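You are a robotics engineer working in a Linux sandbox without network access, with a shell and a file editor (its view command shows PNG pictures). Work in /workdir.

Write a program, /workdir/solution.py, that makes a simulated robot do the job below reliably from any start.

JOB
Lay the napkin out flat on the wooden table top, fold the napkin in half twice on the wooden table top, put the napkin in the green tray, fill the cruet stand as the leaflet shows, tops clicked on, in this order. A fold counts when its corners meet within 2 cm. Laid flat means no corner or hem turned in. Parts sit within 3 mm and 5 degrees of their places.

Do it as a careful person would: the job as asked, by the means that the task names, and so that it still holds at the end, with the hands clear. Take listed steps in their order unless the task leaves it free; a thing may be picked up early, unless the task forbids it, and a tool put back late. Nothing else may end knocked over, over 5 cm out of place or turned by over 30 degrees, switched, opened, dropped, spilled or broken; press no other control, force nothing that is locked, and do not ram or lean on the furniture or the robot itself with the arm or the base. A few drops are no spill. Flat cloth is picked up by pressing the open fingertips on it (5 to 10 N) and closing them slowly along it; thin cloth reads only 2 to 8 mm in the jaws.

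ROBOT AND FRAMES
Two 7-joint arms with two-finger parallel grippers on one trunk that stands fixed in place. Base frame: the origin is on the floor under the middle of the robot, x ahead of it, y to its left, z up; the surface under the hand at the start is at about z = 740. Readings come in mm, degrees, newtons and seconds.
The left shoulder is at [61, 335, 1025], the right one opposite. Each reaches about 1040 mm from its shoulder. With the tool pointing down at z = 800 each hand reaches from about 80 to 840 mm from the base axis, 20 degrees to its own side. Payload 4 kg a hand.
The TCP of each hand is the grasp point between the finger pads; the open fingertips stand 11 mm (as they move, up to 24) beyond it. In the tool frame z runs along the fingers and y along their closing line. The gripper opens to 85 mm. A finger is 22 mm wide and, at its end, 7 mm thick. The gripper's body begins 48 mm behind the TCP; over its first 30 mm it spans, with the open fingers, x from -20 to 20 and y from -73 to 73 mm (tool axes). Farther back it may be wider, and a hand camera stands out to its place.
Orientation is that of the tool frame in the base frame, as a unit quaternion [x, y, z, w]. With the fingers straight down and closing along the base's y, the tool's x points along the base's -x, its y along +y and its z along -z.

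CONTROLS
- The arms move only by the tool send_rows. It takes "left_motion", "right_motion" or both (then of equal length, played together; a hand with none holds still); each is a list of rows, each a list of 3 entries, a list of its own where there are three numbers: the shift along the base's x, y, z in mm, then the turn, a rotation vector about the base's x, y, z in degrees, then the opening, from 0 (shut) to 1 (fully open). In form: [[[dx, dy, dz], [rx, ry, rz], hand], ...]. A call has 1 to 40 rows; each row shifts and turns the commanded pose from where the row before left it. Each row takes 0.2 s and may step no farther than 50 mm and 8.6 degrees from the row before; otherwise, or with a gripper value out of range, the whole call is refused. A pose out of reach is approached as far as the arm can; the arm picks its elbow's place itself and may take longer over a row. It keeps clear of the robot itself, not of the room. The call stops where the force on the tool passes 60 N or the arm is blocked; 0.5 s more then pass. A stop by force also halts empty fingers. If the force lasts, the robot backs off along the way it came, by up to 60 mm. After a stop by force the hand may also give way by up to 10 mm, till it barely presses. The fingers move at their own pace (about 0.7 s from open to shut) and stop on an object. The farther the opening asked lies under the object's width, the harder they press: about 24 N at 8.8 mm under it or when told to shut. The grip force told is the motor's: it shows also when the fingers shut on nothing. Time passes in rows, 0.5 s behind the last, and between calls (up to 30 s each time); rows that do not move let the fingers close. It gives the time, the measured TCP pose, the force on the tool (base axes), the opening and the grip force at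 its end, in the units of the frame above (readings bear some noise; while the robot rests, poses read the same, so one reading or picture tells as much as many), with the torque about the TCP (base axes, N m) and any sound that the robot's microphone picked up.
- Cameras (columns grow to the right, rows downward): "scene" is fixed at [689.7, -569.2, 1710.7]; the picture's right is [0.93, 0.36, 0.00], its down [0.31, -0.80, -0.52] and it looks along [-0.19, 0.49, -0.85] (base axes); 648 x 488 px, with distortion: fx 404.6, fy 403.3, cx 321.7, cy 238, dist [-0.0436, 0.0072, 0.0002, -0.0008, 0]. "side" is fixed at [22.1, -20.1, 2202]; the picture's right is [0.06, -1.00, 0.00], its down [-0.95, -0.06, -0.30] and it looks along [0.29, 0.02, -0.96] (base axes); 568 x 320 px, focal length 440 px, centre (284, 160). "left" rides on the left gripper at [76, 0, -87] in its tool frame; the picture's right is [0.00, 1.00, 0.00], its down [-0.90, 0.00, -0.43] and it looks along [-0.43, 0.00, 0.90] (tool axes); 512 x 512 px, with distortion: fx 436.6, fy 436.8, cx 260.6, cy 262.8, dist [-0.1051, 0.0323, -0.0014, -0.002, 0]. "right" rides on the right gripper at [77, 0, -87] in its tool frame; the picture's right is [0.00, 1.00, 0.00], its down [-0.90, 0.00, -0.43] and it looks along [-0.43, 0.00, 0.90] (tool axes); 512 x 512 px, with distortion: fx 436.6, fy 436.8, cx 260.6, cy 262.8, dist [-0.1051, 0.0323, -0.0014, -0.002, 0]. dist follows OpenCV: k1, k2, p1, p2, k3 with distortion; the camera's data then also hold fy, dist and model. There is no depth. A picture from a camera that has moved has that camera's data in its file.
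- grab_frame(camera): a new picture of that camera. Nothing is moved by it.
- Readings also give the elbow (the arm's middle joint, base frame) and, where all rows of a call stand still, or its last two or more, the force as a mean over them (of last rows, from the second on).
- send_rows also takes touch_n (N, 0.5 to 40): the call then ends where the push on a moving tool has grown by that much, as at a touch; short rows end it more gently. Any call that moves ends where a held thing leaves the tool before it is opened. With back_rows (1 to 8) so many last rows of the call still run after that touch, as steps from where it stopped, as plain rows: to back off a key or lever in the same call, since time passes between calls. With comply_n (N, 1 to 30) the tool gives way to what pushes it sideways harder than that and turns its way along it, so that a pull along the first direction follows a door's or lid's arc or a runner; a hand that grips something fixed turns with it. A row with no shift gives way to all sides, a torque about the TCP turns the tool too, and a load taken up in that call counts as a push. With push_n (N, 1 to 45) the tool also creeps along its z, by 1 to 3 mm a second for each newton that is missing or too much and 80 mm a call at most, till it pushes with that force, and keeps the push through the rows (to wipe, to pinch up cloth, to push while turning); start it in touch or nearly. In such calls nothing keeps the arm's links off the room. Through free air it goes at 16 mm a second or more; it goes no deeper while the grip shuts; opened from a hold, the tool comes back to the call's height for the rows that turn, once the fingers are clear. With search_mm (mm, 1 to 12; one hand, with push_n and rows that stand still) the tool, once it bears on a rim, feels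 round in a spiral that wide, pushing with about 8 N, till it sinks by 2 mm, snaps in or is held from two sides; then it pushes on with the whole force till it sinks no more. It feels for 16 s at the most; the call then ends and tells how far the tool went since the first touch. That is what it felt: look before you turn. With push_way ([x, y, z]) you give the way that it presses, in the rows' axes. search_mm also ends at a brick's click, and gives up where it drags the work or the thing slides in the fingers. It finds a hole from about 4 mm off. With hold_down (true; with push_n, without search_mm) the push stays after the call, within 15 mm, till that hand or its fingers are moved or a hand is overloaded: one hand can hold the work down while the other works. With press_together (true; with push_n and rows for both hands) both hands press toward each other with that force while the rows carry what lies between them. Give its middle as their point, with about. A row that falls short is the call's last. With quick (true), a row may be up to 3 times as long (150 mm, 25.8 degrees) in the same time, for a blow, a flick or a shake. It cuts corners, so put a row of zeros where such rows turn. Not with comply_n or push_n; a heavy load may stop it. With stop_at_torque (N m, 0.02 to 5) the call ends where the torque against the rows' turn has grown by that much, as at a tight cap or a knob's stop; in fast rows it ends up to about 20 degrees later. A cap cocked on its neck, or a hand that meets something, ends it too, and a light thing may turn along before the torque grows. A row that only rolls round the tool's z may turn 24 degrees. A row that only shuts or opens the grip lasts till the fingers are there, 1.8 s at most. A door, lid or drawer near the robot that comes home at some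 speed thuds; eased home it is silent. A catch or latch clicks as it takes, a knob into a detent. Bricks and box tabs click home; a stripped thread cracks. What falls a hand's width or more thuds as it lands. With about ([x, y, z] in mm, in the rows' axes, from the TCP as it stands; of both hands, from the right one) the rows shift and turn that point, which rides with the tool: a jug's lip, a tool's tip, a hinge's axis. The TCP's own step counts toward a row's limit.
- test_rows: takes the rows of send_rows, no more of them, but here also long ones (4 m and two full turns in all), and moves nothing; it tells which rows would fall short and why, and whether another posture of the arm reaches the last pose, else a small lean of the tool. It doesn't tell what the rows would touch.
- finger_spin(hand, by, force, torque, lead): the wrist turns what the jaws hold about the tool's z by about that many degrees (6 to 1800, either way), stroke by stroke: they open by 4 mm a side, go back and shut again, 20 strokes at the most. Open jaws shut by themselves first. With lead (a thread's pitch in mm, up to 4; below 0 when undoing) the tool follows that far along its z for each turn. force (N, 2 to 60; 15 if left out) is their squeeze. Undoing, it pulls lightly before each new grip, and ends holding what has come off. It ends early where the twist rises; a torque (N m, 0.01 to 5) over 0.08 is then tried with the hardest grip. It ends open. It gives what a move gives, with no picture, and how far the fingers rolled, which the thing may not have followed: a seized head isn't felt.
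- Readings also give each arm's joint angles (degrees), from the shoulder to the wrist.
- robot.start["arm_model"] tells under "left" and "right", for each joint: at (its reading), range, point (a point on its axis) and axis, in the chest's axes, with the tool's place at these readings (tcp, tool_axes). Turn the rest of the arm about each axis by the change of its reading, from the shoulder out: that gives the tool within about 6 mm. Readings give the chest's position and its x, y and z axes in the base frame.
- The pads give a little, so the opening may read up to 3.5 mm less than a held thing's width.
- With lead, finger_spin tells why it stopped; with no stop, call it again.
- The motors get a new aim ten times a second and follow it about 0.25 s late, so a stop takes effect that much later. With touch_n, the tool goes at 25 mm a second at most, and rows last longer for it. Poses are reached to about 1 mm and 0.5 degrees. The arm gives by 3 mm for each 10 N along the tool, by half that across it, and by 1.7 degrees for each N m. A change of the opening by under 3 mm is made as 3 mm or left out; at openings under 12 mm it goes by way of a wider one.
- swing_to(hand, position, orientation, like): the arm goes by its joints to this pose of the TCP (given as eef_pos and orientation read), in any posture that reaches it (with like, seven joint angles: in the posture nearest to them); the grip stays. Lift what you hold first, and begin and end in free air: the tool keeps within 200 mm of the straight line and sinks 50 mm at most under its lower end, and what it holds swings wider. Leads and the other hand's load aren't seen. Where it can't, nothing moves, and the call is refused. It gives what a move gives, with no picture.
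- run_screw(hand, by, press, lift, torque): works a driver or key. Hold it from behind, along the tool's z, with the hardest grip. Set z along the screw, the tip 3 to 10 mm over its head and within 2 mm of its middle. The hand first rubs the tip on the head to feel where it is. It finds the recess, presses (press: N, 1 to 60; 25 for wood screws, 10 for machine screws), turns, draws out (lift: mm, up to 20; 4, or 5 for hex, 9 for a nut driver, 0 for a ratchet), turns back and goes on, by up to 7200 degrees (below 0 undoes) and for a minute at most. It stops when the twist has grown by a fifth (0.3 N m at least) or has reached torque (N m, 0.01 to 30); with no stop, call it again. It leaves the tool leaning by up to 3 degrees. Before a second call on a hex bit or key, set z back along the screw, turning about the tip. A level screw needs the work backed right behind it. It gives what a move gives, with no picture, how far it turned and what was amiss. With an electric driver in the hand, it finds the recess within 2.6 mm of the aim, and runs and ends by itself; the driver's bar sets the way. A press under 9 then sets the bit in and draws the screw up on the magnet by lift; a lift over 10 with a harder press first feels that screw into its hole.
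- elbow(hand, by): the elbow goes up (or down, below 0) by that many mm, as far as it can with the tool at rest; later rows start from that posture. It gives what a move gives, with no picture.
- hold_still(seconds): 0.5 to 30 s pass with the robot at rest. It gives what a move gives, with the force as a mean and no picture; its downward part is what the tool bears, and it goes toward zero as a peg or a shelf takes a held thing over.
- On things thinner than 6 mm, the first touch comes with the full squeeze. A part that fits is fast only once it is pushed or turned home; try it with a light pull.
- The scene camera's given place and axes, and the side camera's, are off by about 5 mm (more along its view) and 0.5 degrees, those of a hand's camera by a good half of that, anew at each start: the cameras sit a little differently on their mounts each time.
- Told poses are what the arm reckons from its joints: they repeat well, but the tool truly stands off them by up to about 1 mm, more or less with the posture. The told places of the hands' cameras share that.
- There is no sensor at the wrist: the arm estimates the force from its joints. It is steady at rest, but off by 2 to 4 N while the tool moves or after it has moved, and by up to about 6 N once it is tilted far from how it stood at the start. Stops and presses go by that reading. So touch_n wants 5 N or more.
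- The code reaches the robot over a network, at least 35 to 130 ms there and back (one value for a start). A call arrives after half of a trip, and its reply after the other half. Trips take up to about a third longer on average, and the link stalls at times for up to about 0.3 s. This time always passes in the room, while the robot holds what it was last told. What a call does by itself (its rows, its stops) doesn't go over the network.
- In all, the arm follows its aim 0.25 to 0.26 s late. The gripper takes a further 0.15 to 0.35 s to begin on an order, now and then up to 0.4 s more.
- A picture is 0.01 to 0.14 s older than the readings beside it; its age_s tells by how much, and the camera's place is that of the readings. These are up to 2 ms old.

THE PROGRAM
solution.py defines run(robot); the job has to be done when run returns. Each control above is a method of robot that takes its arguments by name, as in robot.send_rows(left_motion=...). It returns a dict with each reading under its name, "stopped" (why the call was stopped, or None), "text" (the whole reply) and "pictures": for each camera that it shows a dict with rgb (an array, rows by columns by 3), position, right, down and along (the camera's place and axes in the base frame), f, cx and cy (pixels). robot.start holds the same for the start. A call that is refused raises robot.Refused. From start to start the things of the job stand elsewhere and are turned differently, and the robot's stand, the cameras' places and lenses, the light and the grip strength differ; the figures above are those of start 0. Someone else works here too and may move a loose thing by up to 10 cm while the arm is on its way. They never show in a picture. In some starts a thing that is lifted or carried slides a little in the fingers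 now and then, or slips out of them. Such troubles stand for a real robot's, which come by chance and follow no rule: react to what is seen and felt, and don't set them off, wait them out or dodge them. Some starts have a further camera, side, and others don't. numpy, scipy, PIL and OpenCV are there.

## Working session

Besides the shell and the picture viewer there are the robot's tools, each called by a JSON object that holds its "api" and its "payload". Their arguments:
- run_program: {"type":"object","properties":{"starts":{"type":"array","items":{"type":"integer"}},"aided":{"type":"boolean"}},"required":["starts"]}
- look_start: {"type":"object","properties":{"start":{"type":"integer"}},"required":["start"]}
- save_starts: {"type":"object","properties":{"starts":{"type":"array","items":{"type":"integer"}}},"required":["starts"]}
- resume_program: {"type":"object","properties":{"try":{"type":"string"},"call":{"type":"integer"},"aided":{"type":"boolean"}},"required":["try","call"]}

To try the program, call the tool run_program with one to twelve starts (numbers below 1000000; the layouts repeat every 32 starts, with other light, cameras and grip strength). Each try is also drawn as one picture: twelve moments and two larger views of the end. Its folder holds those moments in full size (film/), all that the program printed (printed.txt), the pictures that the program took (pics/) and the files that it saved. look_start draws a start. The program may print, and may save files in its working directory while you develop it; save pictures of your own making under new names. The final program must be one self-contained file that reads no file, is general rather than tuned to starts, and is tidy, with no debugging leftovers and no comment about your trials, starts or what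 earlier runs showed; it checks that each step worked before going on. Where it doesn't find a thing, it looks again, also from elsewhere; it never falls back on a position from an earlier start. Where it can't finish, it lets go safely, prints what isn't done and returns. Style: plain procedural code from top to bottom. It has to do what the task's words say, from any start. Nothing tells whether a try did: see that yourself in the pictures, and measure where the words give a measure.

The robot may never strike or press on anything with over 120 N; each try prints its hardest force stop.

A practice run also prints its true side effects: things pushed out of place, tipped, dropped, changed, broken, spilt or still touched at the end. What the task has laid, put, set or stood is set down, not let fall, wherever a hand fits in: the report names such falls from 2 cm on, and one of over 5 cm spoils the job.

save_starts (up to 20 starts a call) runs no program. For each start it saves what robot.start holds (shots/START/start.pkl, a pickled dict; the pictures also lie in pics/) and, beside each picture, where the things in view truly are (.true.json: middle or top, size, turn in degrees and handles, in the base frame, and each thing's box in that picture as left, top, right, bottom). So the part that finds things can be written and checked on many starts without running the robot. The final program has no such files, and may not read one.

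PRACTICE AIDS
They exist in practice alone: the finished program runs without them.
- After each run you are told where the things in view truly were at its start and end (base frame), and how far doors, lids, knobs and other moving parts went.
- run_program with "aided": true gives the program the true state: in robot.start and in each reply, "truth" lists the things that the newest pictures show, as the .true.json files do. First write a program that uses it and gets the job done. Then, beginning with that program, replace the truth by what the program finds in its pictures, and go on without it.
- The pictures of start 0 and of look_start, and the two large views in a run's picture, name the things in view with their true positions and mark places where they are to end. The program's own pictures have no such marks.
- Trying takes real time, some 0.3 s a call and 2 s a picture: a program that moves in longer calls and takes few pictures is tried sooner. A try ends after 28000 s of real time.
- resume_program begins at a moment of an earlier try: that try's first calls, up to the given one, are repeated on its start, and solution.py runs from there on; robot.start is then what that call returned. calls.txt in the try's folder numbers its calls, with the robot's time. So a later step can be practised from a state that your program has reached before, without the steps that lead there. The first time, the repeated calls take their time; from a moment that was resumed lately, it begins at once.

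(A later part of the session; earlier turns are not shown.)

```bash
cd /workdir && cat dev/p0_core.py dev/p1_look.py
```

```text
import cv2
import numpy as np
from scipy import ndimage, optimize
from scipy.spatial.transform import Rotation

# All lengths are in mm and all angles in degrees, in the base frame.
HANDS = ("left", "right")
SHOULDER = {"left": np.array([61.0, 335.0, 1025.0]), "right": np.array([61.0, -335.0, 1025.0])}
UP = np.array([0.0, 0.0, 1.0])
FULL_OPENING = 85.0
CAMERA_IN_TOOL = np.array([76.5, 0.0, -87.0])
CAMERA_PITCH = 25.4
UPPER_ARM, FOREARM, TOOL_LENGTH = 420.8, 314.3, 310.0
ARM_REACH = (258.0, 716.0)

# What the program knows: the robot, its last reply, the grips asked for and all that was seen.
state = {}


class Unfinished(Exception):
    """A step of the job could not be done."""


class Lost(Exception):
    """The hand missed a thing, or no longer has it."""


# ---------------------------------------------------------------- geometry

def unit(vector):
    vector = np.asarray(vector, float)
    return vector / max(np.linalg.norm(vector), 1e-9)


def heading(vector):
    return np.degrees(np.arctan2(vector[1], vector[0]))


def direction(angle):
    return np.array([np.cos(np.radians(angle)), np.sin(np.radians(angle))])


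def wrap(angle, period=360.0):
    return (angle + period / 2) % period - period / 2


def at_height(xy, z):
    return np.array([xy[0], xy[1], z], float)


def distance(a, b):
    return float(np.linalg.norm(np.asarray(a)[:2] - np.asarray(b)[:2]))


def turn(rotation_vector):
    return Rotation.from_rotvec(rotation_vector, degrees=True).as_matrix()


def turn_between(first, second):
    return Rotation.from_matrix(second @ first.T).as_rotvec(degrees=True)


def tool_axes(yaw, lean=(0.0, 0.0)):
    """Fingers down with the camera on the side `yaw`, then tipped so that they point along `lean`."""
    return turn([lean[1], -lean[0], 0.0]) @ turn([0.0, 0.0, yaw]) @ np.diag([1.0, -1.0, -1.0])


def yaw_and_lean(axes):
    lean = unit(axes[:2, 2]) * np.degrees(np.arccos(np.clip(-axes[2, 2], -1, 1)))
    return heading(turn([-lean[1], lean[0], 0.0]) @ axes[:, 0]), lean


def bearing(hand, point):
    """The yaw at which the wrist is in the middle of its range."""
    return heading(np.asarray(point)[:2] - SHOULDER[hand][:2])


def arm_shape(hand, point, axes):
    """The wrist's distance from the shoulder, and how far the upper arm leans out with the elbow at its highest."""
    wrist = point - TOOL_LENGTH * axes[:, 2] - SHOULDER[hand]
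    reach = np.linalg.norm(wrist)
    spread = np.arccos(min((UPPER_ARM ** 2 + reach ** 2 - FOREARM ** 2) / (2 * UPPER_ARM * reach), 1.0))
    return reach, np.degrees(np.arccos(wrist[2] / reach) - spread)


def wrist_in_range(hand, point, axes, slack=0.0):
    """The upper arm has to stay leaning out: upright, it lets the shoulder wind round to its end stop."""
    reach, leaning = arm_shape(hand, point, axes)
    return ARM_REACH[0] - slack < reach < ARM_REACH[1] + slack and leaning > 10 - slack / 2


def comfortable(hand, point, axes):
    """Whether a pose lies well within the arm's range."""
    return wrist_in_range(hand, point, axes) and abs(wrap(yaw_and_lean(axes)[0] - bearing(hand, point))) <= 135


def eased(hand, point, axes):
    """The pose with the fingers leaning as much farther out or in as the arm's reach asks."""
    outward = direction(bearing(hand, point))
    for angle in sorted(range(-45, 60, 3), key=abs):
        leaning = turn([outward[1] * angle, -outward[0] * angle, 0.0]) @ axes
        if wrist_in_range(hand, point, leaning):
            return point, leaning
    return point, axes


# ---------------------------------------------------------------- motion

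def reading(hand, name):
    return np.array(state["reply"][f"{hand}_{name}"], float)


def position(hand):
    return reading(hand, "eef_pos")


def orientation(hand):
    return Rotation.from_quat(reading(hand, "orientation")).as_matrix()


def opening(hand):
    return float(reading(hand, "opening"))


def wound_yaw(hand):
    """The hand's yaw, with the full turn that its last joint stands in."""
    model = state["robot"].start["arm_model"][hand]
    sense = -np.sign(np.dot(model["axis"][6], model["tool_axes"][2]))
    rough = sense * reading(hand, "joint angles")[6] + bearing(hand, position(hand))
    return rough + wrap(yaw_and_lean(orientation(hand))[0] - rough)


def posture(hand, point, axes):
    """A pose as six numbers that can be blended without passing the wrist's end stop."""
    yaw, lean = yaw_and_lean(axes)
    return np.r_[point, bearing(hand, point) + wrap(yaw - bearing(hand, point)), lean]


def route(stops, speed=45.0, origin=None):
    """Poses along straight lines through stops {hand: (point, axes)}, from an origin or from where the hands are."""
    here = {hand: posture(hand, *origin[hand]) if origin else
            np.r_[position(hand), wound_yaw(hand), yaw_and_lean(orientation(hand))[1]] for hand in stops[0]}
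    paths = {hand: [] for hand in here}
    turn_rate = min(8.0, speed / 3 + 1)
    for stop in stops:
        steps = {hand: posture(hand, *pose) - here[hand] for hand, pose in stop.items()}
        count = int(max(max(np.linalg.norm(step[:3]) / speed, np.linalg.norm(step[3:]) / turn_rate)
                        for step in steps.values())) + 1
        for hand, step in steps.items():
            values = here[hand] + np.outer(np.arange(1, count + 1) / count, step)
            paths[hand] += [(value[:3], tool_axes(value[3], value[4:])) for value in values]
            here[hand] = values[-1]
    return paths


def path_to(goals, speed=45.0):
    return route([goals], speed)


def rows_along(paths):
    motions = {}
    for hand, path in paths.items():
        poses = [(position(hand), orientation(hand))] + list(path)
        motions[f"{hand}_motion"] = [
            [(b[0] - a[0]).tolist(), turn_between(a[1], b[1]).tolist(), state["grip"][hand] / FULL_OPENING]
            for a, b in zip(poses, poses[1:])]
    return motions


def send(motions, **options):
    """Plays rows of any number; returns why they were stopped, or None."""
    for first in range(0, len(next(iter(motions.values()))), 40):
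        part = {name: rows[first:first + 40] for name, rows in motions.items()}
        state["reply"] = state["robot"].send_rows(**part, **options)
        state["clicks"] += any(line.startswith("heard") and "snap" in line for line in state["reply"]["text"].splitlines())
        if state["reply"]["stopped"]:
            break
    return state["reply"]["stopped"]


def follow(paths, **options):
    return send(rows_along(paths), **options)


def move(hand, point, axes=None, speed=45.0, **options):
    axes = orientation(hand) if axes is None else axes
    return follow(path_to({hand: (np.asarray(point, float), axes)}, speed), **options)


def shift(hands, step, speed=45.0, **options):
    return follow(path_to({hand: (position(hand) + step, orientation(hand)) for hand in hands}, speed), **options)


def stands_at(hand, point, axes):
    return np.linalg.norm(position(hand) - point) < 4 and np.linalg.norm(turn_between(orientation(hand), axes)) < 3


def raise_elbow(hand, droop=45.0):
    """Brings the elbow back up where it has sunk to one side."""
    highest = SHOULDER[hand][2] + UPPER_ARM * np.cos(np.radians(arm_shape(hand, position(hand), orientation(hand))[1]))
    if highest - reading(hand, "elbow")[2] > droop:
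        state["reply"] = state["robot"].elbow(hand=hand, by=float(highest - reading(hand, "elbow")[2]))


def in_reach(paths):
    sparse = {hand: path[::-(len(path) // 40 + 1)][::-1] for hand, path in paths.items()}
    motions = rows_along(sparse)
    return "fall short" not in state["robot"].test_rows(**motions)["text"]


def set_grip(hands, widths, **options):
    """Takes the fingers through the given openings while the hands stand still."""
    still = [0.0, 0.0, 0.0]
    rows = [[still, still, float(width) / FULL_OPENING] for width in widths]
    state["grip"].update({hand: float(widths[-1]) for hand in hands})
    return send({f"{hand}_motion": rows for hand in hands}, **options)


def fingertip_reach(width):
    """How far the fingertips stand beyond the TCP at an opening."""
    return float(np.interp(width, [0, 20, 35, 50, 65, 75, 85], [24.4, 24.2, 23.3, 21.5, 18.5, 15.4, 11.0]))


# ---------------------------------------------------------------- cameras

def project(picture, points):
    """Pixel places of points."""
    offset = np.asarray(points, float) - picture["position"]
    depth = np.maximum(offset @ picture["along"], 1.0)
    x = np.clip(offset @ picture["right"] / depth, -1.2, 1.2)
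    y = np.clip(offset @ picture["down"] / depth, -1.2, 1.2)
    k1, k2, p1, p2, k3 = picture.get("dist", np.zeros(5))
    r = x * x + y * y
    scale = 1 + r * (k1 + r * (k2 + r * k3))
    return np.stack([picture["cx"] + picture["f"] * (x * scale + 2 * p1 * x * y + p2 * (r + 2 * x * x)),
                     picture["cy"] + picture.get("fy", picture["f"]) * (y * scale + p1 * (r + 2 * y * y) + 2 * p2 * x * y)], -1)


def sight_lines(picture, pixels):
    """Unit vectors from the camera through pixels."""
    matrix = np.array([[picture["f"], 0, picture["cx"]], [0, picture.get("fy", picture["f"]), picture["cy"]], [0, 0, 1]])
    flat = cv2.undistortPoints(np.asarray(pixels, float).reshape(-1, 1, 2), matrix,
                               np.asarray(picture.get("dist", np.zeros(5)), float)).reshape(-1, 2)
    lines = np.outer(flat[:, 0], picture["right"]) + np.outer(flat[:, 1], picture["down"]) + picture["along"]
    return lines / np.linalg.norm(lines, axis=1, keepdims=True)


def on_level(picture, pixels, z):
    """Where the sight lines through pixels meet the level z."""
    lines = sight_lines(picture, pixels)
    return picture["position"] + lines * ((z - picture["position"][2]) / lines[:, 2:])


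def looking_down(camera_point, yaw=0.0, lean=(0.0, 0.0)):
    """The hand's pose that puts its camera at a point, looking down but for `lean`."""
    axes = turn([lean[1], -lean[0], 0.0]) @ tool_axes(yaw, direction(yaw) * CAMERA_PITCH)
    return camera_point - axes @ CAMERA_IN_TOOL, axes


# ---------------------------------------------------------------- pictures

# Tints are the logs of red over green and of green over blue; colours are ranges of tint, less the wood's.
WOOD_TINT = np.array([0.38, 0.47])
COLOURS = {"oil cruet": ((-9, -0.5), (0.0, 9)), "vinegar cruet": ((-0.15, 9), (-9, -0.6)),
           "cheese shaker": ((-0.25, 0.3), (0.6, 9)), "chili shaker": ((0.55, 9), (-0.5, 0.3)),
           "grey": ((-0.55, -0.12), (-0.6, -0.15)), "tray": ((-9, -0.38), (-0.55, -0.05)),
           "stand": ((-0.17, 0.15), (-0.45, -0.13)), "red": ((0.22, 9), (-0.7, -0.05)), "cloth": ((-0.42, 9), (-0.8, -0.13))}


def blurred(layer, sigma):
    return cv2.GaussianBlur(layer, (0, 0), sigma)


def disc(size):
    return cv2.getStructuringElement(cv2.MORPH_ELLIPSE, (int(size) | 1, int(size) | 1))


def edge_field(logs):
    """Edges as vectors at twice their angle, of a length that levels off at one."""
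    across, down = (cv2.Sobel(logs, cv2.CV_32F, *order, scale=1 / 8) for order in ((1, 0), (0, 1)))
    field = np.dstack([(down ** 2 - across ** 2).mean(2), (-2 * across * down).mean(2)])
    length = np.linalg.norm(field, axis=2, keepdims=True) + 1e-9
    return field / np.sqrt(length) / (np.sqrt(length) + 0.05)


def finger_mask(picture, point, axes, width):
    mask = np.zeros(picture["rgb"].shape[:2], np.uint8)
    for side in (1, -1):
        corners = [(x, side * (width / 2 + y), fingertip_reach(width) - back)
                   for half, ys, back in ((13, (-2, 10), -2), (14, (-2, 22), 36), (20, (-8, 40), 60))
                   for x in (half, -half) for y in ys]
        outline = cv2.convexHull(project(picture, point + np.array(corners) @ axes.T).astype(np.int32))
        cv2.fillConvexPoly(mask, outline, 1)
    return mask > 0


def prepared(picture, hand, point, axes, width):
    """Adds to a picture its colours as told from the table's wood, its edges and its dark spots."""
    picture = {key: np.array(value, float) if isinstance(value, list) else value for key, value in picture.items()}
    logs = np.log(blurred(picture["rgb"].astype(np.float32), 0.8) + 6)
    tint = logs[..., :2] - logs[..., 1:]
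    picture.update(light=logs.mean(2), edges=edge_field(logs))
    if hand not in state["cameras"]:
        wood = np.linalg.norm(tint - WOOD_TINT, axis=2) < 0.3
        state["cameras"][hand] = {"wood": np.median(tint[wood], axis=0), "shift": mount_shift(picture, point, axes, width)}
    picture["position"] = picture["position"] + axes @ state["cameras"][hand]["shift"]
    picture["tint"] = tint - state["cameras"][hand]["wood"]
    picture["clear"] = (~finger_mask(picture, point, axes, width)).astype(np.float32)
    return picture


def look(hand):
    picture = state["robot"].grab_frame(camera=hand)["pictures"][hand]
    return prepared(picture, hand, position(hand), orientation(hand), opening(hand))


def sample(layer, pixels):
    """A layer's values at pixel places; zero outside the picture."""
    flat = pixels.reshape(-1, 2).astype(np.float32)
    rows = np.resize(flat, (len(flat) // 1024 + 1, 1024, 2))
    values = cv2.remap(layer, rows, None, cv2.INTER_LINEAR)
    return values.reshape(-1, *layer.shape[2:])[:len(flat)].reshape(*pixels.shape[:-1], *layer.shape[2:])


def edge_match(picture, points, tangents, sigma):
    """How well the picture has edges that run along the tangents at the points."""
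    pixels = project(picture, points)
    run = project(picture, points + tangents) - pixels
    angle = 2 * np.arctan2(run[..., 1], run[..., 0])
    field = sample(softened(picture, "edges", sigma), pixels)
    return field[..., 0] * np.cos(angle) + field[..., 1] * np.sin(angle)


def step_up(values, level, width):
    return np.clip((values - level) / width + 0.5, 0, 1)


def cue(picture, name):
    """How much each pixel shows a colour, a small hole or something black, from 0 to 1."""
    light = picture["light"]
    per_mm = picture["f"] / (picture["position"][2] - TABLE)
    if name == "checks":
        return cv2.morphologyEx(cue(picture, "red"), cv2.MORPH_CLOSE, np.ones((int(26 * per_mm) | 1,) * 2))
    if name == "redness":
        return step_up(picture["tint"][..., 0], 0.1, 0.8)
    if name == "hole":
        xx, yy, xy = (cv2.Sobel(blurred(light, per_mm), cv2.CV_32F, *order, scale=0.25) for order in ((2, 0), (0, 2), (1, 1)))
        return step_up(((xx + yy) / 2 - np.hypot((xx - yy) / 2, xy)) * (per_mm ** 2 + 1), 0.08, 0.12)
    if name == "black":
        around = cv2.morphologyEx(light, cv2.MORPH_CLOSE, np.ones((int(45 * per_mm) | 1,) * 2))
        return step_up(around - light, 0.6, 1.0) * step_up(-np.abs(picture["tint"][..., 0] + 0.3), -0.2, 0.15)
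    bounds = [step_up(picture["tint"][..., index], low, 0.14) * step_up(-picture["tint"][..., index], -high, 0.14)
              for index, (low, high) in enumerate(COLOURS[name])]
    return bounds[0] * bounds[1]


def softened(picture, name, sigma):
    if (name, sigma) not in picture:
        layer = picture[name] if name in picture else cue(picture, name)
        picture[name, sigma] = blurred(layer, sigma)
    return picture[name, sigma]


def best_fit(score, guesses, spread):
    """The values, from the guesses on, that score best, and their score. The pictures sharpen as it goes."""
    random, values, spread = np.random.default_rng(0), np.array(guesses, float), np.array(spread, float)
    for sigma in (2.0, 2.0, 2.0, 1.0, 1.0, 1.0, 1.0, 1.0, 1.0):
        marks = score(values, sigma)
        best = values[np.argsort(-marks)[:12]]
        values = np.vstack([best, np.repeat(best, 14, axis=0) + random.normal(size=(14 * len(best), len(spread))) * spread])
        spread = spread * 0.66
    return best[0], float(marks.max())


def mount_shift(picture, point, axes, width):
    """How far the camera sits from its told place, in the tool frame, judged by where it sees the fingertips."""
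    tip, half = fingertip_reach(width), width / 2
    marks = [((x, half, tip), (0, -0.7, 0.7)) for x in np.linspace(-9, 6, 8)]
    marks += [((-11, half, tip - back), (-0.7, -0.7, 0)) for back in np.linspace(4, 24, 8)]
    marks += [((8, half + y, tip), (0.7, 0, 0.7)) for y in np.linspace(2, 5, 8)]
    points, outward = np.concatenate([marks, np.array(marks) * [1, -1, 1]]).transpose(1, 0, 2)

    def score(shifts, sigma):
        inside, outside = (sample(softened(picture, "light", sigma),
                                  project(picture, point + (points + side * sigma * outward - shifts[:, None]) @ axes.T))
                           for side in (-0.4, 0.4))
        return np.tanh(np.exp(outside - inside) / 3 - 1 / 3).mean(1)

    return best_fit(score, np.mgrid[-8:9:2, -8:9:2, -8:9:4].reshape(3, -1).T, [1.5, 1.5, 2.0])[0]
```

```bash
cd /workdir && cat dev/p2_room.py dev/p6_cloth.py dev/p8_job.py dev/xlib.py dev/x6.py dev/x5.py dev/build.sh
```

```text
# ---------------------------------------------------------------- keeping clear

TABLE = 740.0
TABLE_SIZE, TABLE_MIDDLE = np.array([800.0, 1280.0]), np.array([160.0, 140.0])
BOARD = np.array([340.0, 230.0, 8.0])
STAND = np.array([132.0, 132.0, 26.0])
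TRAY = np.array([220.0, 220.0, 22.0])
LEAFLET_WIDTH, LEAFLET_HEIGHT, LEAFLET_DEPTH, LEAFLET_LEAN = 420.0, 265.0, 193.0, 34.0
WELL_SPACING, WELL_RADIUS = 68.0, 23.25
OUT_OF_REACH = "out of reach"

# Each kind of part as cylinders (radius, from, to) along its axis, and where the fingertips take it.
SHAPES = {"cruet": [(22.5, 0, 72), (16.0, 72, 84), (9.3, 84, 108)], "shaker": [(22.5, 0, 72)],
          "pourer": [(13.0, 0, 16), (4.5, 16, 26), (2.4, 26, 40)], "top": [(22.5, 0, 16)]}
MIDDLE = {"cruet": 44.0, "shaker": 36.0, "pourer": 7.0, "top": 16.0}
KINDS = {"oil cruet": "cruet", "vinegar cruet": "cruet", "cheese shaker": "shaker", "chili shaker": "shaker",
         "first pourer": "pourer", "second pourer": "pourer", "first top": "top", "second top": "top"}


def radius_of(name):
    return SHAPES[KINDS[name]][0][0]


def height_of(name):
    return SHAPES[KINDS[name]][-1][2]


def middle_of(name):
    return state[name]["foot"] + state[name]["axis"] * MIDDLE[KINDS[name]]


def local(thing, points):
    """Points in the level frame of a thing with a foot and a yaw."""
    return (np.asarray(points, float) - thing["foot"]) @ turn([0.0, 0.0, thing["yaw"]])


def box_distance(offsets, half_sizes):
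    excess = np.abs(offsets) - half_sizes
    return np.linalg.norm(np.maximum(excess, 0), axis=-1) + np.minimum(excess.max(-1), 0)


def board_distance(xy):
    """How far points lie outside the serving board; below zero on it."""
    points = np.concatenate([xy, np.zeros_like(xy[..., :1])], -1)
    return box_distance(local(state["board"], points)[..., :2], BOARD[:2] / 2)


def floor_at(xy):
    return TABLE + BOARD[2] * (board_distance(np.asarray(xy, float)[..., :2]) < 0)


def room_at(points, ignore=()):
    """The distance from each point to the nearest thing on the table, or to the walls at its far and right edges."""
    leaflet = local(state["leaflet"], points)
    face = leaflet @ [-np.cos(np.radians(LEAFLET_LEAN)), 0.0, np.sin(np.radians(LEAFLET_LEAN))]
    block = box_distance(leaflet - [LEAFLET_DEPTH / 2, 0, 0], [LEAFLET_DEPTH / 2, LEAFLET_WIDTH / 2, LEAFLET_HEIGHT])
    from_middle = (points[..., :2] - state["board"]["foot"][:2] - TABLE_MIDDLE) * [1, -1]
    room = np.minimum(np.maximum(face, block), (TABLE_SIZE / 2 - from_middle).min(-1))
    for name, size in (("tray", TRAY), ("stand", STAND)):
        if name in state and name not in ignore:
            room = np.minimum(room, box_distance(local(state[name], points), size * [0.5, 0.5, 1.0]))
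    for name, kind in KINDS.items():
        if name in state and name not in ignore:
            offsets = points - state[name]["foot"]
            along = offsets @ state[name]["axis"]
            across = np.linalg.norm(offsets - along[..., None] * state[name]["axis"], axis=-1)
            for radius, low, high in SHAPES[kind]:
                inside = np.stack([across, along - (low + high) / 2], -1)
                room = np.minimum(room, box_distance(inside, [radius, (high - low) / 2]))
    return room


def hand_balls(width):
    """Balls (x, y, z, radius) in the tool frame that cover the hand at an opening."""
    tip, half = fingertip_reach(width), width / 2
    finger = [(6, 3.5, 5, 5), (6, 3.5, 17, 5), (6, 5, 29, 6), (7, 12, 45, 11), (7, 18, 62, 13)]
    balls = [(a * x, b * (half + y), tip - back, radius) for x, y, back, radius in finger for a in (1, -1) for b in (1, -1)]
    balls += [(0, y, -68, 21) for y in (-40, 0, 40)]
    balls += [(0, 0, z, 45) for z in (-115, -150, -190, -230, -270, -310)]
    return np.array(balls + [(80, 0, -100, 32), (45, 0, -195, 45)], float)


def hand_room(poses, width, ignore=(), load=None):
    """The least room that the hand, and balls that it carries, have at any of the poses."""
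    balls = hand_balls(width) if load is None else np.vstack([hand_balls(width), load])
    points = np.array([point + balls[:, :3] @ axes.T for point, axes in poses])
    over_table = np.where(balls[:, 3] > 25, points[..., 2] - TABLE - BOARD[2], np.inf)
    return float((np.minimum(room_at(points, ignore), over_table) - balls[:, 3]).min())


def floor_room(point, axes, width):
    """How far the hand stays above the table and the board."""
    balls = hand_balls(width)
    centres = point + balls[:, :3] @ axes.T
    floor = TABLE + BOARD[2] * (board_distance(centres[:, :2]) < balls[:, 3] + 1)
    return float((centres[:, 2] - balls[:, 3] - floor).min())


def way_to(hand, point, axes, ignore=(), load=None):
    """Stops that lead up, across and down to a pose, no higher than it takes to clear everything."""
    start, start_axes = position(hand), orientation(hand)
    farther, nearer = (start, point) if start[0] > point[0] else (point, start)
    ways = []
    for level in np.arange(min(start[2], point[2]), 1150.0, 15.0):
        first = eased(hand, at_height(start, max(level, start[2])), start_axes)
        last = eased(hand, at_height(point, max(level, point[2])), axes)
        corner = eased(hand, np.array([nearer[0], farther[1], max(first[0][2], last[0][2])]), axes if farther is point else start_axes)
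        for stops in ([last], [corner, last]):
            crossing = route([{hand: pose} for pose in stops], 25.0, {hand: first})[hand]
            room = hand_room([first] + crossing, state["grip"][hand], ignore, load)
            if not all(wrist_in_range(hand, *pose, slack=10) for pose in crossing):
                room = min(room, 10) - 5
            ways.append((room, ([first] if level > start[2] else []) + stops + ([(point, axes)] if level > point[2] else [])))
            if room > 14:
                return ways[-1][1]
    return max(ways, key=lambda way: way[0])[1]


def travel(hand, point, axes, speed=45.0, ignore=(), load=None):
    """Takes a hand to a pose over the things in its way. Returns why it is not there, or None."""
    raise_elbow(hand)
    paths = route([{hand: pose} for pose in way_to(hand, point, axes, ignore, load)], speed)
    if not in_reach(paths):
        return OUT_OF_REACH
    return follow(paths) or (None if stands_at(hand, point, axes) else OUT_OF_REACH)


def withdraw(hand, height, speed=20.0):
    """Lifts an empty hand."""
    goal = eased(hand, position(hand) + UP * height, orientation(hand))
    if move(hand, *goal, speed=speed):
        move(hand, *goal, speed=speed)


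def outside_work_area(xy):
    """How far points lie to the right of the strip between the board and the tray, where the napkin is folded."""
    return BOARD[1] / 2 - local(state["board"], np.c_[xy, np.zeros(len(xy))])[:, 1]


def free_spots(near, radius, ignore=(), clear_of_work=None):
    """Level places with room for a thing and for the hand that takes it again, the nearest to a point first."""
    board = state["board"]["foot"]
    grid = np.stack(np.meshgrid(board[0] + np.arange(-200, 300, 8.0), board[1] + np.arange(-460, 460, 8.0)), -1).reshape(-1, 2)
    table = box_distance(grid - board[:2] - TABLE_MIDDLE, TABLE_SIZE / 2) < -radius - 25
    reach = np.linalg.norm(grid - SHOULDER["right"][:2], axis=1)
    level = (board_distance(grid) > radius + 4) | (board_distance(grid) < -min(radius, 50) - 4)
    grid = grid[level & table & (reach > 280 + radius) & (reach < 630 - radius)]
    if clear_of_work is not None:
        grid = grid[outside_work_area(grid) > clear_of_work]
    points = np.c_[grid, floor_at(grid)]
    crowding = np.maximum(max(radius + 25, 68) - room_at(points + 10 * UP, ignore), 0)
    return points[np.argsort(np.linalg.norm(grid - near[:2], axis=1) + crowding ** 2 / 3)]


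# ---------------------------------------------------------------- seeing the napkin

# The napkin's side, its stripes and the narrower stripe along each hem.
NAPKIN, STRIPE, HEM_STRIPE = 312.0, 14.65, 9.5


def napkin_shape(pictures, middle, z=TABLE + 1):
    """The napkin as seen from straight above: its outline, anticlockwise, and its cells of one mm. None if not in view."""
    red, places = plan_view(pictures, "red", middle, 360, z, 1)
    free = on_table(places)
    red = (free & (red > 0.5)).astype(np.uint8)
    checks = cv2.morphologyEx(red, cv2.MORPH_CLOSE, disc(31))
    rim = cv2.dilate(red, disc(31)) & (plan_view(pictures, "cloth", middle, 360, z, 1)[0] > 0.5) & (board_distance(places[..., :2]) > 1)
    count, labels, sizes, _ = cv2.connectedComponentsWithStats(cv2.morphologyEx(checks | rim, cv2.MORPH_OPEN, disc(5)))
    if count < 2 or sizes[1:, cv2.CC_STAT_AREA].max() < 5000:
        return None
    mask = ndimage.binary_fill_holes(labels == 1 + np.argmax(sizes[1:, cv2.CC_STAT_AREA]))
    border = max(cv2.findContours(mask.astype(np.uint8), cv2.RETR_EXTERNAL, cv2.CHAIN_APPROX_NONE)[0], key=len)[:, 0]
    line = ndimage.gaussian_filter1d(places[border[:, 1], border[:, 0], :2], 1.5, axis=0, mode="wrap")
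    if cv2.contourArea(line.astype(np.float32), oriented=True) < 0:
        line = line[::-1]
    return {"outline": line, "cells": places[mask][:, :2], "depth": ndimage.distance_transform_edt(mask)[mask]}


def corner_match(picture, values, sigma):
    """How well corners (x, y, heading of the first hem) match, for each colouring of the stripes at their two hems."""
    steps = np.arange(2.0, 39.0, 3.0)
    patch = np.stack(np.meshgrid(steps, steps, indexing="ij"), -1).reshape(-1, 2)
    stripes = np.floor((patch - HEM_STRIPE) / STRIPE)
    patterns = np.array([np.array([0.0, 0.4, 1.0])[((stripes + 1 + reds) % 2).sum(1).astype(int)]
                         for reds in ((0, 0), (0, 1), (1, 0), (1, 1))])
    hems = [np.vstack([np.c_[steps, 0 * steps + side], np.c_[0 * steps + side, steps]]) for side in (2.0, -2.0)]
    frames = turn(np.outer(values[:, 2], -UP))[:, :2]
    redness, inside, outside = (
        sample(softened(picture, name, sigma / 2), project(picture, np.c_[values[:, :2], 0 * values[:, 0] + TABLE + 2][:, None] + points @ frames))
        for name, points in (("redness", patch), ("cloth", hems[0]), ("cloth", hems[1])))
    redness, patterns = (layer - layer.mean(1, keepdims=True) for layer in (redness, patterns))
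    likeness = redness @ patterns.T / np.outer(np.linalg.norm(redness, axis=1) + 0.1, np.linalg.norm(patterns, axis=1))
    return likeness * np.maximum((inside - outside).mean(1, keepdims=True), 0)


def true_corners(picture, shape):
    """The corners of the outline that have the stripes of the napkin's own corners, the surest first."""
    line = shape["outline"]
    ahead, behind = (np.roll(line, step, axis=0) - line for step in (-22, 22))
    angle = (heading(behind.T) - heading(ahead.T)) % 360
    corners = []
    for index in np.nonzero((angle == ndimage.minimum_filter1d(angle, 31, mode="wrap")) & (angle < 135))[0]:
        yaw = heading(ahead[index]) + angle[index] / 2 - 45
        guesses = grid_about(line[index], 6, 3, yaw + np.arange(-20, 21, 5))
        values, score = best_fit(lambda values, sigma: corner_match(picture, values, sigma).max(1), guesses, [1.5, 1.5, 3])
        second_is_red, first_is_red = divmod(int(corner_match(picture, values[None], 1.0).argmax()), 2)
        corners.append({"point": values[:2], "hems": direction(values[2] + np.array([0, 90])).T,
                        "red": (first_is_red, second_is_red), "score": score})
    return sorted(corners, key=lambda corner: -corner["score"])


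def as_rectangle(shape):
    """Corners, anticlockwise from the near right, where straight lines through the four sides of the outline meet, and the outline's worst stray."""
    line = shape["outline"]
    corners = cv2.boxPoints(cv2.minAreaRect(line.astype(np.float32))).astype(float)
    corners = corners[np.argsort(heading((corners - corners.mean(0)).T))]
    for _ in range(3):
        sides = []
        for first, second in zip(corners, np.roll(corners, -1, axis=0)):
            along = unit(second - first)
            share, off = (line - first) @ along / distance(first, second), (line - first) @ [-along[1], along[0]]
            near = line[(share > 0.08) & (share < 0.92) & (np.abs(off) < 40)]
            vx, vy, x, y = cv2.fitLine(np.vstack([near, first, second]).astype(np.float32), cv2.DIST_HUBER, 2, 0.01, 0.01)[:, 0]
            sides.append([vy, -vx, vy * x - vx * y])
        corners = np.array([np.linalg.lstsq(pair[:, :2], pair[:, 2], rcond=None)[0]
                            for pair in np.stack([np.roll(sides, 1, axis=0), sides], 1)])
    stray = max(abs(cv2.pointPolygonTest(corners.astype(np.float32), point.tolist(), True)) for point in line[::3])
    gaps = np.linalg.norm(line[:, None] - corners, axis=2).min(0)
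    return corners, max(stray, gaps.max() - 3)


def hem_middle(picture, first, second):
    """The napkin's own middle on the side from one corner to the next: the nearest place where its stripes change."""
    along, middle = unit(second - first), (first + second) / 2
    offsets, depths = np.arange(-2 * STRIPE, 2 * STRIPE, 0.5), np.arange(3, 3 + 2 * STRIPE)
    places = at_height(middle, TABLE + 1) + offsets[:, None, None] * at_height(along, 0) + depths[:, None] * np.cross(UP, at_height(along, 0))
    profile = sample(softened(picture, "redness", 0.5), project(picture, places)).mean(1)
    reddest = np.angle((profile - profile.mean()) @ np.exp(1j * np.pi * offsets / STRIPE)) * STRIPE / np.pi
    return middle + along * wrap(reddest + STRIPE / 2, STRIPE)


# ---------------------------------------------------------------- the job

def clear_work_area():
    """Moves the bottles and the stand out of the strip where the napkin is to be spread."""
    if "stand" not in state:
        uncover_stand()
        rest("left")
    for name in KINDS:
        persist(park_part, name)
    uncover_stand()
    rest("left")
    persist(park_stand)


import time, json, traceback
LOG=open('log.txt','w'); JL=open('joints.txt','w')
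np.set_printoptions(suppress=True,linewidth=170,precision=1)
def log(*a):
    print(*a,file=LOG,flush=True)
X={'n':0,'calls':0,'truth':{},'tag':''}
class Spy:
    def __init__(s,robot): s.r=robot; s.start=robot.start; s.Refused=robot.Refused
    def __getattr__(s,name):
        def call(**k):
            r=getattr(s.r,name)(**k); X['calls']+=1
            if 'right_eef_pos' in r: print(X['calls'],name,r['clock'],*(f"{h[0]} {np.round(r[h+'_eef_pos'])} {np.round(r[h+'_joint angles'])}" for h in HANDS),file=JL,flush=True)
            if name=='grab_frame':
                X['n']+=1; h=k['camera']; p=r['pictures'][h]; f=f"x{X['n']:03d}_{X['tag']}"; X['file']=f
                cv2.imwrite(f+'.png',p['rgb'][:,:,::-1]); d={a:(v.tolist() if hasattr(v,'tolist') else v) for a,v in p.items() if a!='rgb'}
                if h in HANDS: d.update(hand=h,tcp=position(h).tolist(),axes=orientation(h).tolist(),opening=opening(h))
                d['truth']=X['last']=r.get('truth') or []; json.dump(d,open(f+'.json','w'))
            elif name=='send_rows':
                hs=[h for h in HANDS if h+'_motion' in k]; o={a:v for a,v in k.items() if 'motion' not in a}
                extra=[l for l in r['text'].split('\n') if l.startswith(('heard','the right tool','the left tool')) or 'short' in l]
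                if o or r['stopped'] or extra or X.get('all') or (len(k[hs[0]+'_motion'])==1 and not any(k[hs[0]+'_motion'][0][0])):
                    log(f"    c{X['calls']} t{r['clock']:.0f}",*(f"{h[0]}{np.array(r[h+'_eef_pos'])} F{np.array(r[h+'_contact_force']).round()} o{r[h+'_opening']}" for h in hs),o or '',(r['stopped'] or '').split(':',1)[-1][:46],[e[:130] for e in extra] or '',reading(hs[0],'joint angles').round() if 'short' in r['text'] else '')
            elif name=='test_rows' and 'fall short' in r['text']: log('    test:',r['text'][:170].replace('\n',' ').replace('(1 is at the shoulder)',''),reading([h for h in HANDS if h+'_motion' in k][0],'joint angles').round())
            elif name=='elbow': log('    elbow',reading(k['hand'],'joint angles').round(),'->',np.round(r[k['hand']+'_joint angles']))
            return r
        return call
def true_of(name):
    return [t for t in X.get('last',[]) if t['name']=={'pourer':'pourer','top':'shaker top'}.get(KINDS.get(name),{'stand':'cruet stand'}.get(name,name))]
def short(a):
    if isinstance(a,dict): return a.get('name','{}')
    if isinstance(a,(float,np.floating)): return f'{a:.0f}'
    return a if isinstance(a,(str,int,bool)) else ''
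def trace(name,after=None):
    f=globals()[name]
    def g(*a,**k):
        old=X['tag']; X['tag']=(name+'-'+str(short(a[0]) if a else '')).replace(' ','-').strip('-')
        if not after: log(f"{name} {' '.join(str(short(x)) for x in a)} c{X['calls']} t{state['reply']['clock']:.0f}")
        try: r=f(*a,**k)
        except Lost: log('  LOST in',name); raise
        finally: X['tag']=old
        if after: after(r,*a)
        return r
    g.__name__=name; globals()[name]=g
def a_locate(r,name,yaw):
    s=state[name]; c=s['foot']+s['axis']*height_of(name)/2; T=true_of(name); t=min(T,key=lambda t:distance(t['centre'],c)) if T else None
    log('  locate',name,X['file'][:4],c.round(),f"tilt {tilt_of(s['axis']):.0f} to {heading(s['axis']):.0f} s{s['score']:.2f}",*(('err',c-t['centre'],'tilt',t['tilt']) if t else ()))
def a_stand(r,yaw,*a):
    s=state['stand']; T=true_of('stand')
    log('  stand',X['file'][:4],s['foot'].round(),f"s{s['score']:.2f}",*(('err',s['foot']+13*UP-T[0]['centre'],round(wrap(s['yaw']-T[0]['yaw'],90),1)) if T else ()))
    if not a and state['placed']:
        n=state['placed'][-1]; c=seat_of(n)+UP*height_of(n)/2; T=true_of(n)
        if T: t=min(T,key=lambda t:distance(t['centre'],c)); log('  PLACED',n,'true-seat',t['centre']-c,'tilt',t['tilt'])
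def a_take(r,name,up): log('  took',name,*(('foot',r['foot'],'pitch',round(np.degrees(np.arctan2(r['axis'][0],-r['axis'][2]))),'gf',state['reply']['right_gripper_force']) if r else ('NONE',)))
def xinit(robot):
    state.update(robot=Spy(robot),reply=robot.start,cameras={},placed=[],clicks=0,random=np.random.default_rng(0),grip={h:(85.0 if robot.start[h+'_opening']>80 else 0.0 if robot.start[h+'_opening']<9 else robot.start[h+'_opening']) for h in HANDS})
    for n in('survey','set_aside','lay_ready','recover','mount','park_stand','fit_in','press_home','first_look'): trace(n)
    trace('locate',a_locate); trace('locate_stand',a_stand); trace('take',a_take); X['t0']=time.time()
def guarded(f,*a):
    try: f(*a); log('DONE',f.__name__,f"t{state['reply']['clock']:.0f} real {time.time()-X['t0']:.0f}"); return True
    except Unfinished as e: log('UNFINISHED',f.__name__,e)
    except Exception: log('CRASH',traceback.format_exc()[-900:])

def plan_png(shape,tag,marks=()):
    p=shape['picture']; o=np.arange(-200,200,1.0); mid=(shape['outline'].min(0)+shape['outline'].max(0))/2; P=np.stack(np.meshgrid(mid[0]-o,mid[1]-o,[741.],indexing='ij'),-1)[:,:,0]
    im=cv2.remap(p['rgb'][:,:,::-1].copy(),project(p,P).astype(np.float32),None,cv2.INTER_CUBIC); px=lambda q:(int(round(mid[1]-q[1]+200)),int(round(mid[0]-q[0]+200)))
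    for q in shape['outline'][::5]: cv2.circle(im,px(q),0,(255,255,0),-1)
    for i,q in enumerate(shape['truth'].get('own_corners',[])): cv2.putText(im,str(i),px(q),0,0.45,(255,0,0),2); cv2.circle(im,px(q),2,(255,0,0),-1)
    for a,b,col in marks: cv2.line(im,px(a),px(b),col,2)
    cv2.putText(im,tag,(4,392),0,0.6,(0,255,255),2); cv2.imwrite(shape['file'],im)
def a_see(shape,*a):
    T=true_of('napkin'); t=shape['truth']=T[0] if T else {}; c,sides,stray=measure(shape); shape['file']='n'+X['file'][1:4]+'.png'; X['shape']=shape
    C=np.array(t.get('own_corners',np.zeros((4,3)))); d=lambda i,j:round(distance(C[i],C[j])); D=sorted(d(i,j) for i in range(4) for j in range(i))
    shape['tag']=f"{t.get('lies_open')} "+(f"gap {D[-1]}" if D[-1]<60 else f"gaps {D[0]},{D[1]}" if D[1]<60 else '')+f" st{stray:.0f}"; plan_png(shape,shape['tag'])
    log('  SEE',shape['file'],shape['tag'],'sides',sides.round(),'z',C[:,2]-740,'top',t.get('top_z'),'mid',c.mean(0).round())
def a_pinch(r,poses,width,*a):
    log('  pinch',r,width,*(f"{h[0]} yaw {yaw_and_lean(p[1])[0]:.0f} lean {np.linalg.norm(yaw_and_lean(p[1])[1]):.0f} o{opening(h)}" for h,p in poses.items()))
    if 'shape' in X: plan_png(X['shape'],X['shape']['tag'],[((p[0]+p[1][:,2]*24-p[1][:,1]*width/2),(p[0]+p[1][:,2]*24+p[1][:,1]*width/2),(0,255,0) if h=='left' else (255,0,255)) for h,p in poses.items()])
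def a_corners(r,*a): log('  corners',*(f"{k['score']:.2f}{k['red']}:{np.argmin(D)}/{D.min():.0f}".replace(', ','') for k in r[:5] for D in [np.linalg.norm(np.array(X['shape']['truth'].get('own_corners',np.zeros((4,3))))[:,:2]-k['point'],axis=1)]))
def a_lay(r,start,end,floor,hang,angle,span,turns):
    log('  laid',start.round(),end.round(),f'span {span:.0f}',*(f"{h[0]} o{opening(h)} err {np.linalg.norm(position(h)-pair_at(end,floor+6,angle,span,turns)[h][0]):.0f}" for h in turns))
def napkin_traces():
    for n in('spread','smooth','fetch_napkin','fold_first','fold_second','put_in_tray','uncover_stand'): trace(n)
    trace('see_napkin',a_see); trace('pinch',a_pinch); trace('true_corners',a_corners); trace('lay_down',a_lay)

def resumed(robot,board,tray,leaflet):
    r=robot.hold_still(seconds=0.5); robot.start.update({k:v for k,v in r.items() if k not in robot.start})
    robot.start.setdefault('arm_model',{'left':{'axis':[[0,0,-1]]*7,'tool_axes':[[0,0,-1]]*3},'right':{'axis':[[0,0,1]]*7,'tool_axes':[[0,0,-1]]*3}})
    xinit(robot); napkin_traces(); state['reply']=r
    for k,v in (('board',board),('tray',tray),('leaflet',leaflet)): state[k]={'foot':np.array([v[0],v[1],740.]),'yaw':v[2]}
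def peek(tag,cams=('scene',)):
    for c in cams: X['tag']=tag+'-'+c; state['robot'].grab_frame(camera=c)
    T=true_of('napkin')
    if T: C=np.array(T[0]['own_corners']); log('  PEEK',tag,X['file'][:4],(C-[0,0,740]).astype(int).tolist(),'top',T[0]['top_z'],[opening(h) for h in HANDS])
def before(name,f):
    g=globals()[name]; globals()[name]=lambda *a,**k:(f(),g(*a,**k))[1]
def after(name,f):
    g=globals()[name]; globals()[name]=lambda *a,**k:(g(*a,**k),f())[0]
def job():
    shape=see_napkin(work_middle())
    after('pinch',lambda:peek('pinch',('left','right','scene'))); before('lay_down',lambda:peek('hang')); after('lay_down',lambda:peek('laid',('left','right','scene')))
    fold_first(shape)
    fold_second(measure(X['shape'])[0])
    log('tray',put_in_tray(measure(X['shape'])[0]))
def run(robot):
    resumed(robot,(425,-425,0),(331,219,0),(660,-259,-3)); guarded(job)
def job():
    first_look(); clear_work_area(); log('middle',work_middle())
    corners=fold_first(lay_flat()); log('fold1',corners is not None)
    corners=fold_second(measure(X['shape'])[0]); log('fold2',corners is not None)
    log('tray',put_in_tray(measure(X['shape'])[0]))
def run(robot):
    xinit(robot); napkin_traces(); guarded(job); guarded(rest,'left')
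#!/bin/bash
# build.sh [experiment]: assembles solution.py
cd /workdir
if [ -n "$1" ]; then cat dev/p[0-8]*.py dev/xlib.py dev/$1.py > solution.py; else cat dev/p[0-9]*.py > solution.py; fi
python3 -m py_compile solution.py && wc -l solution.py
```

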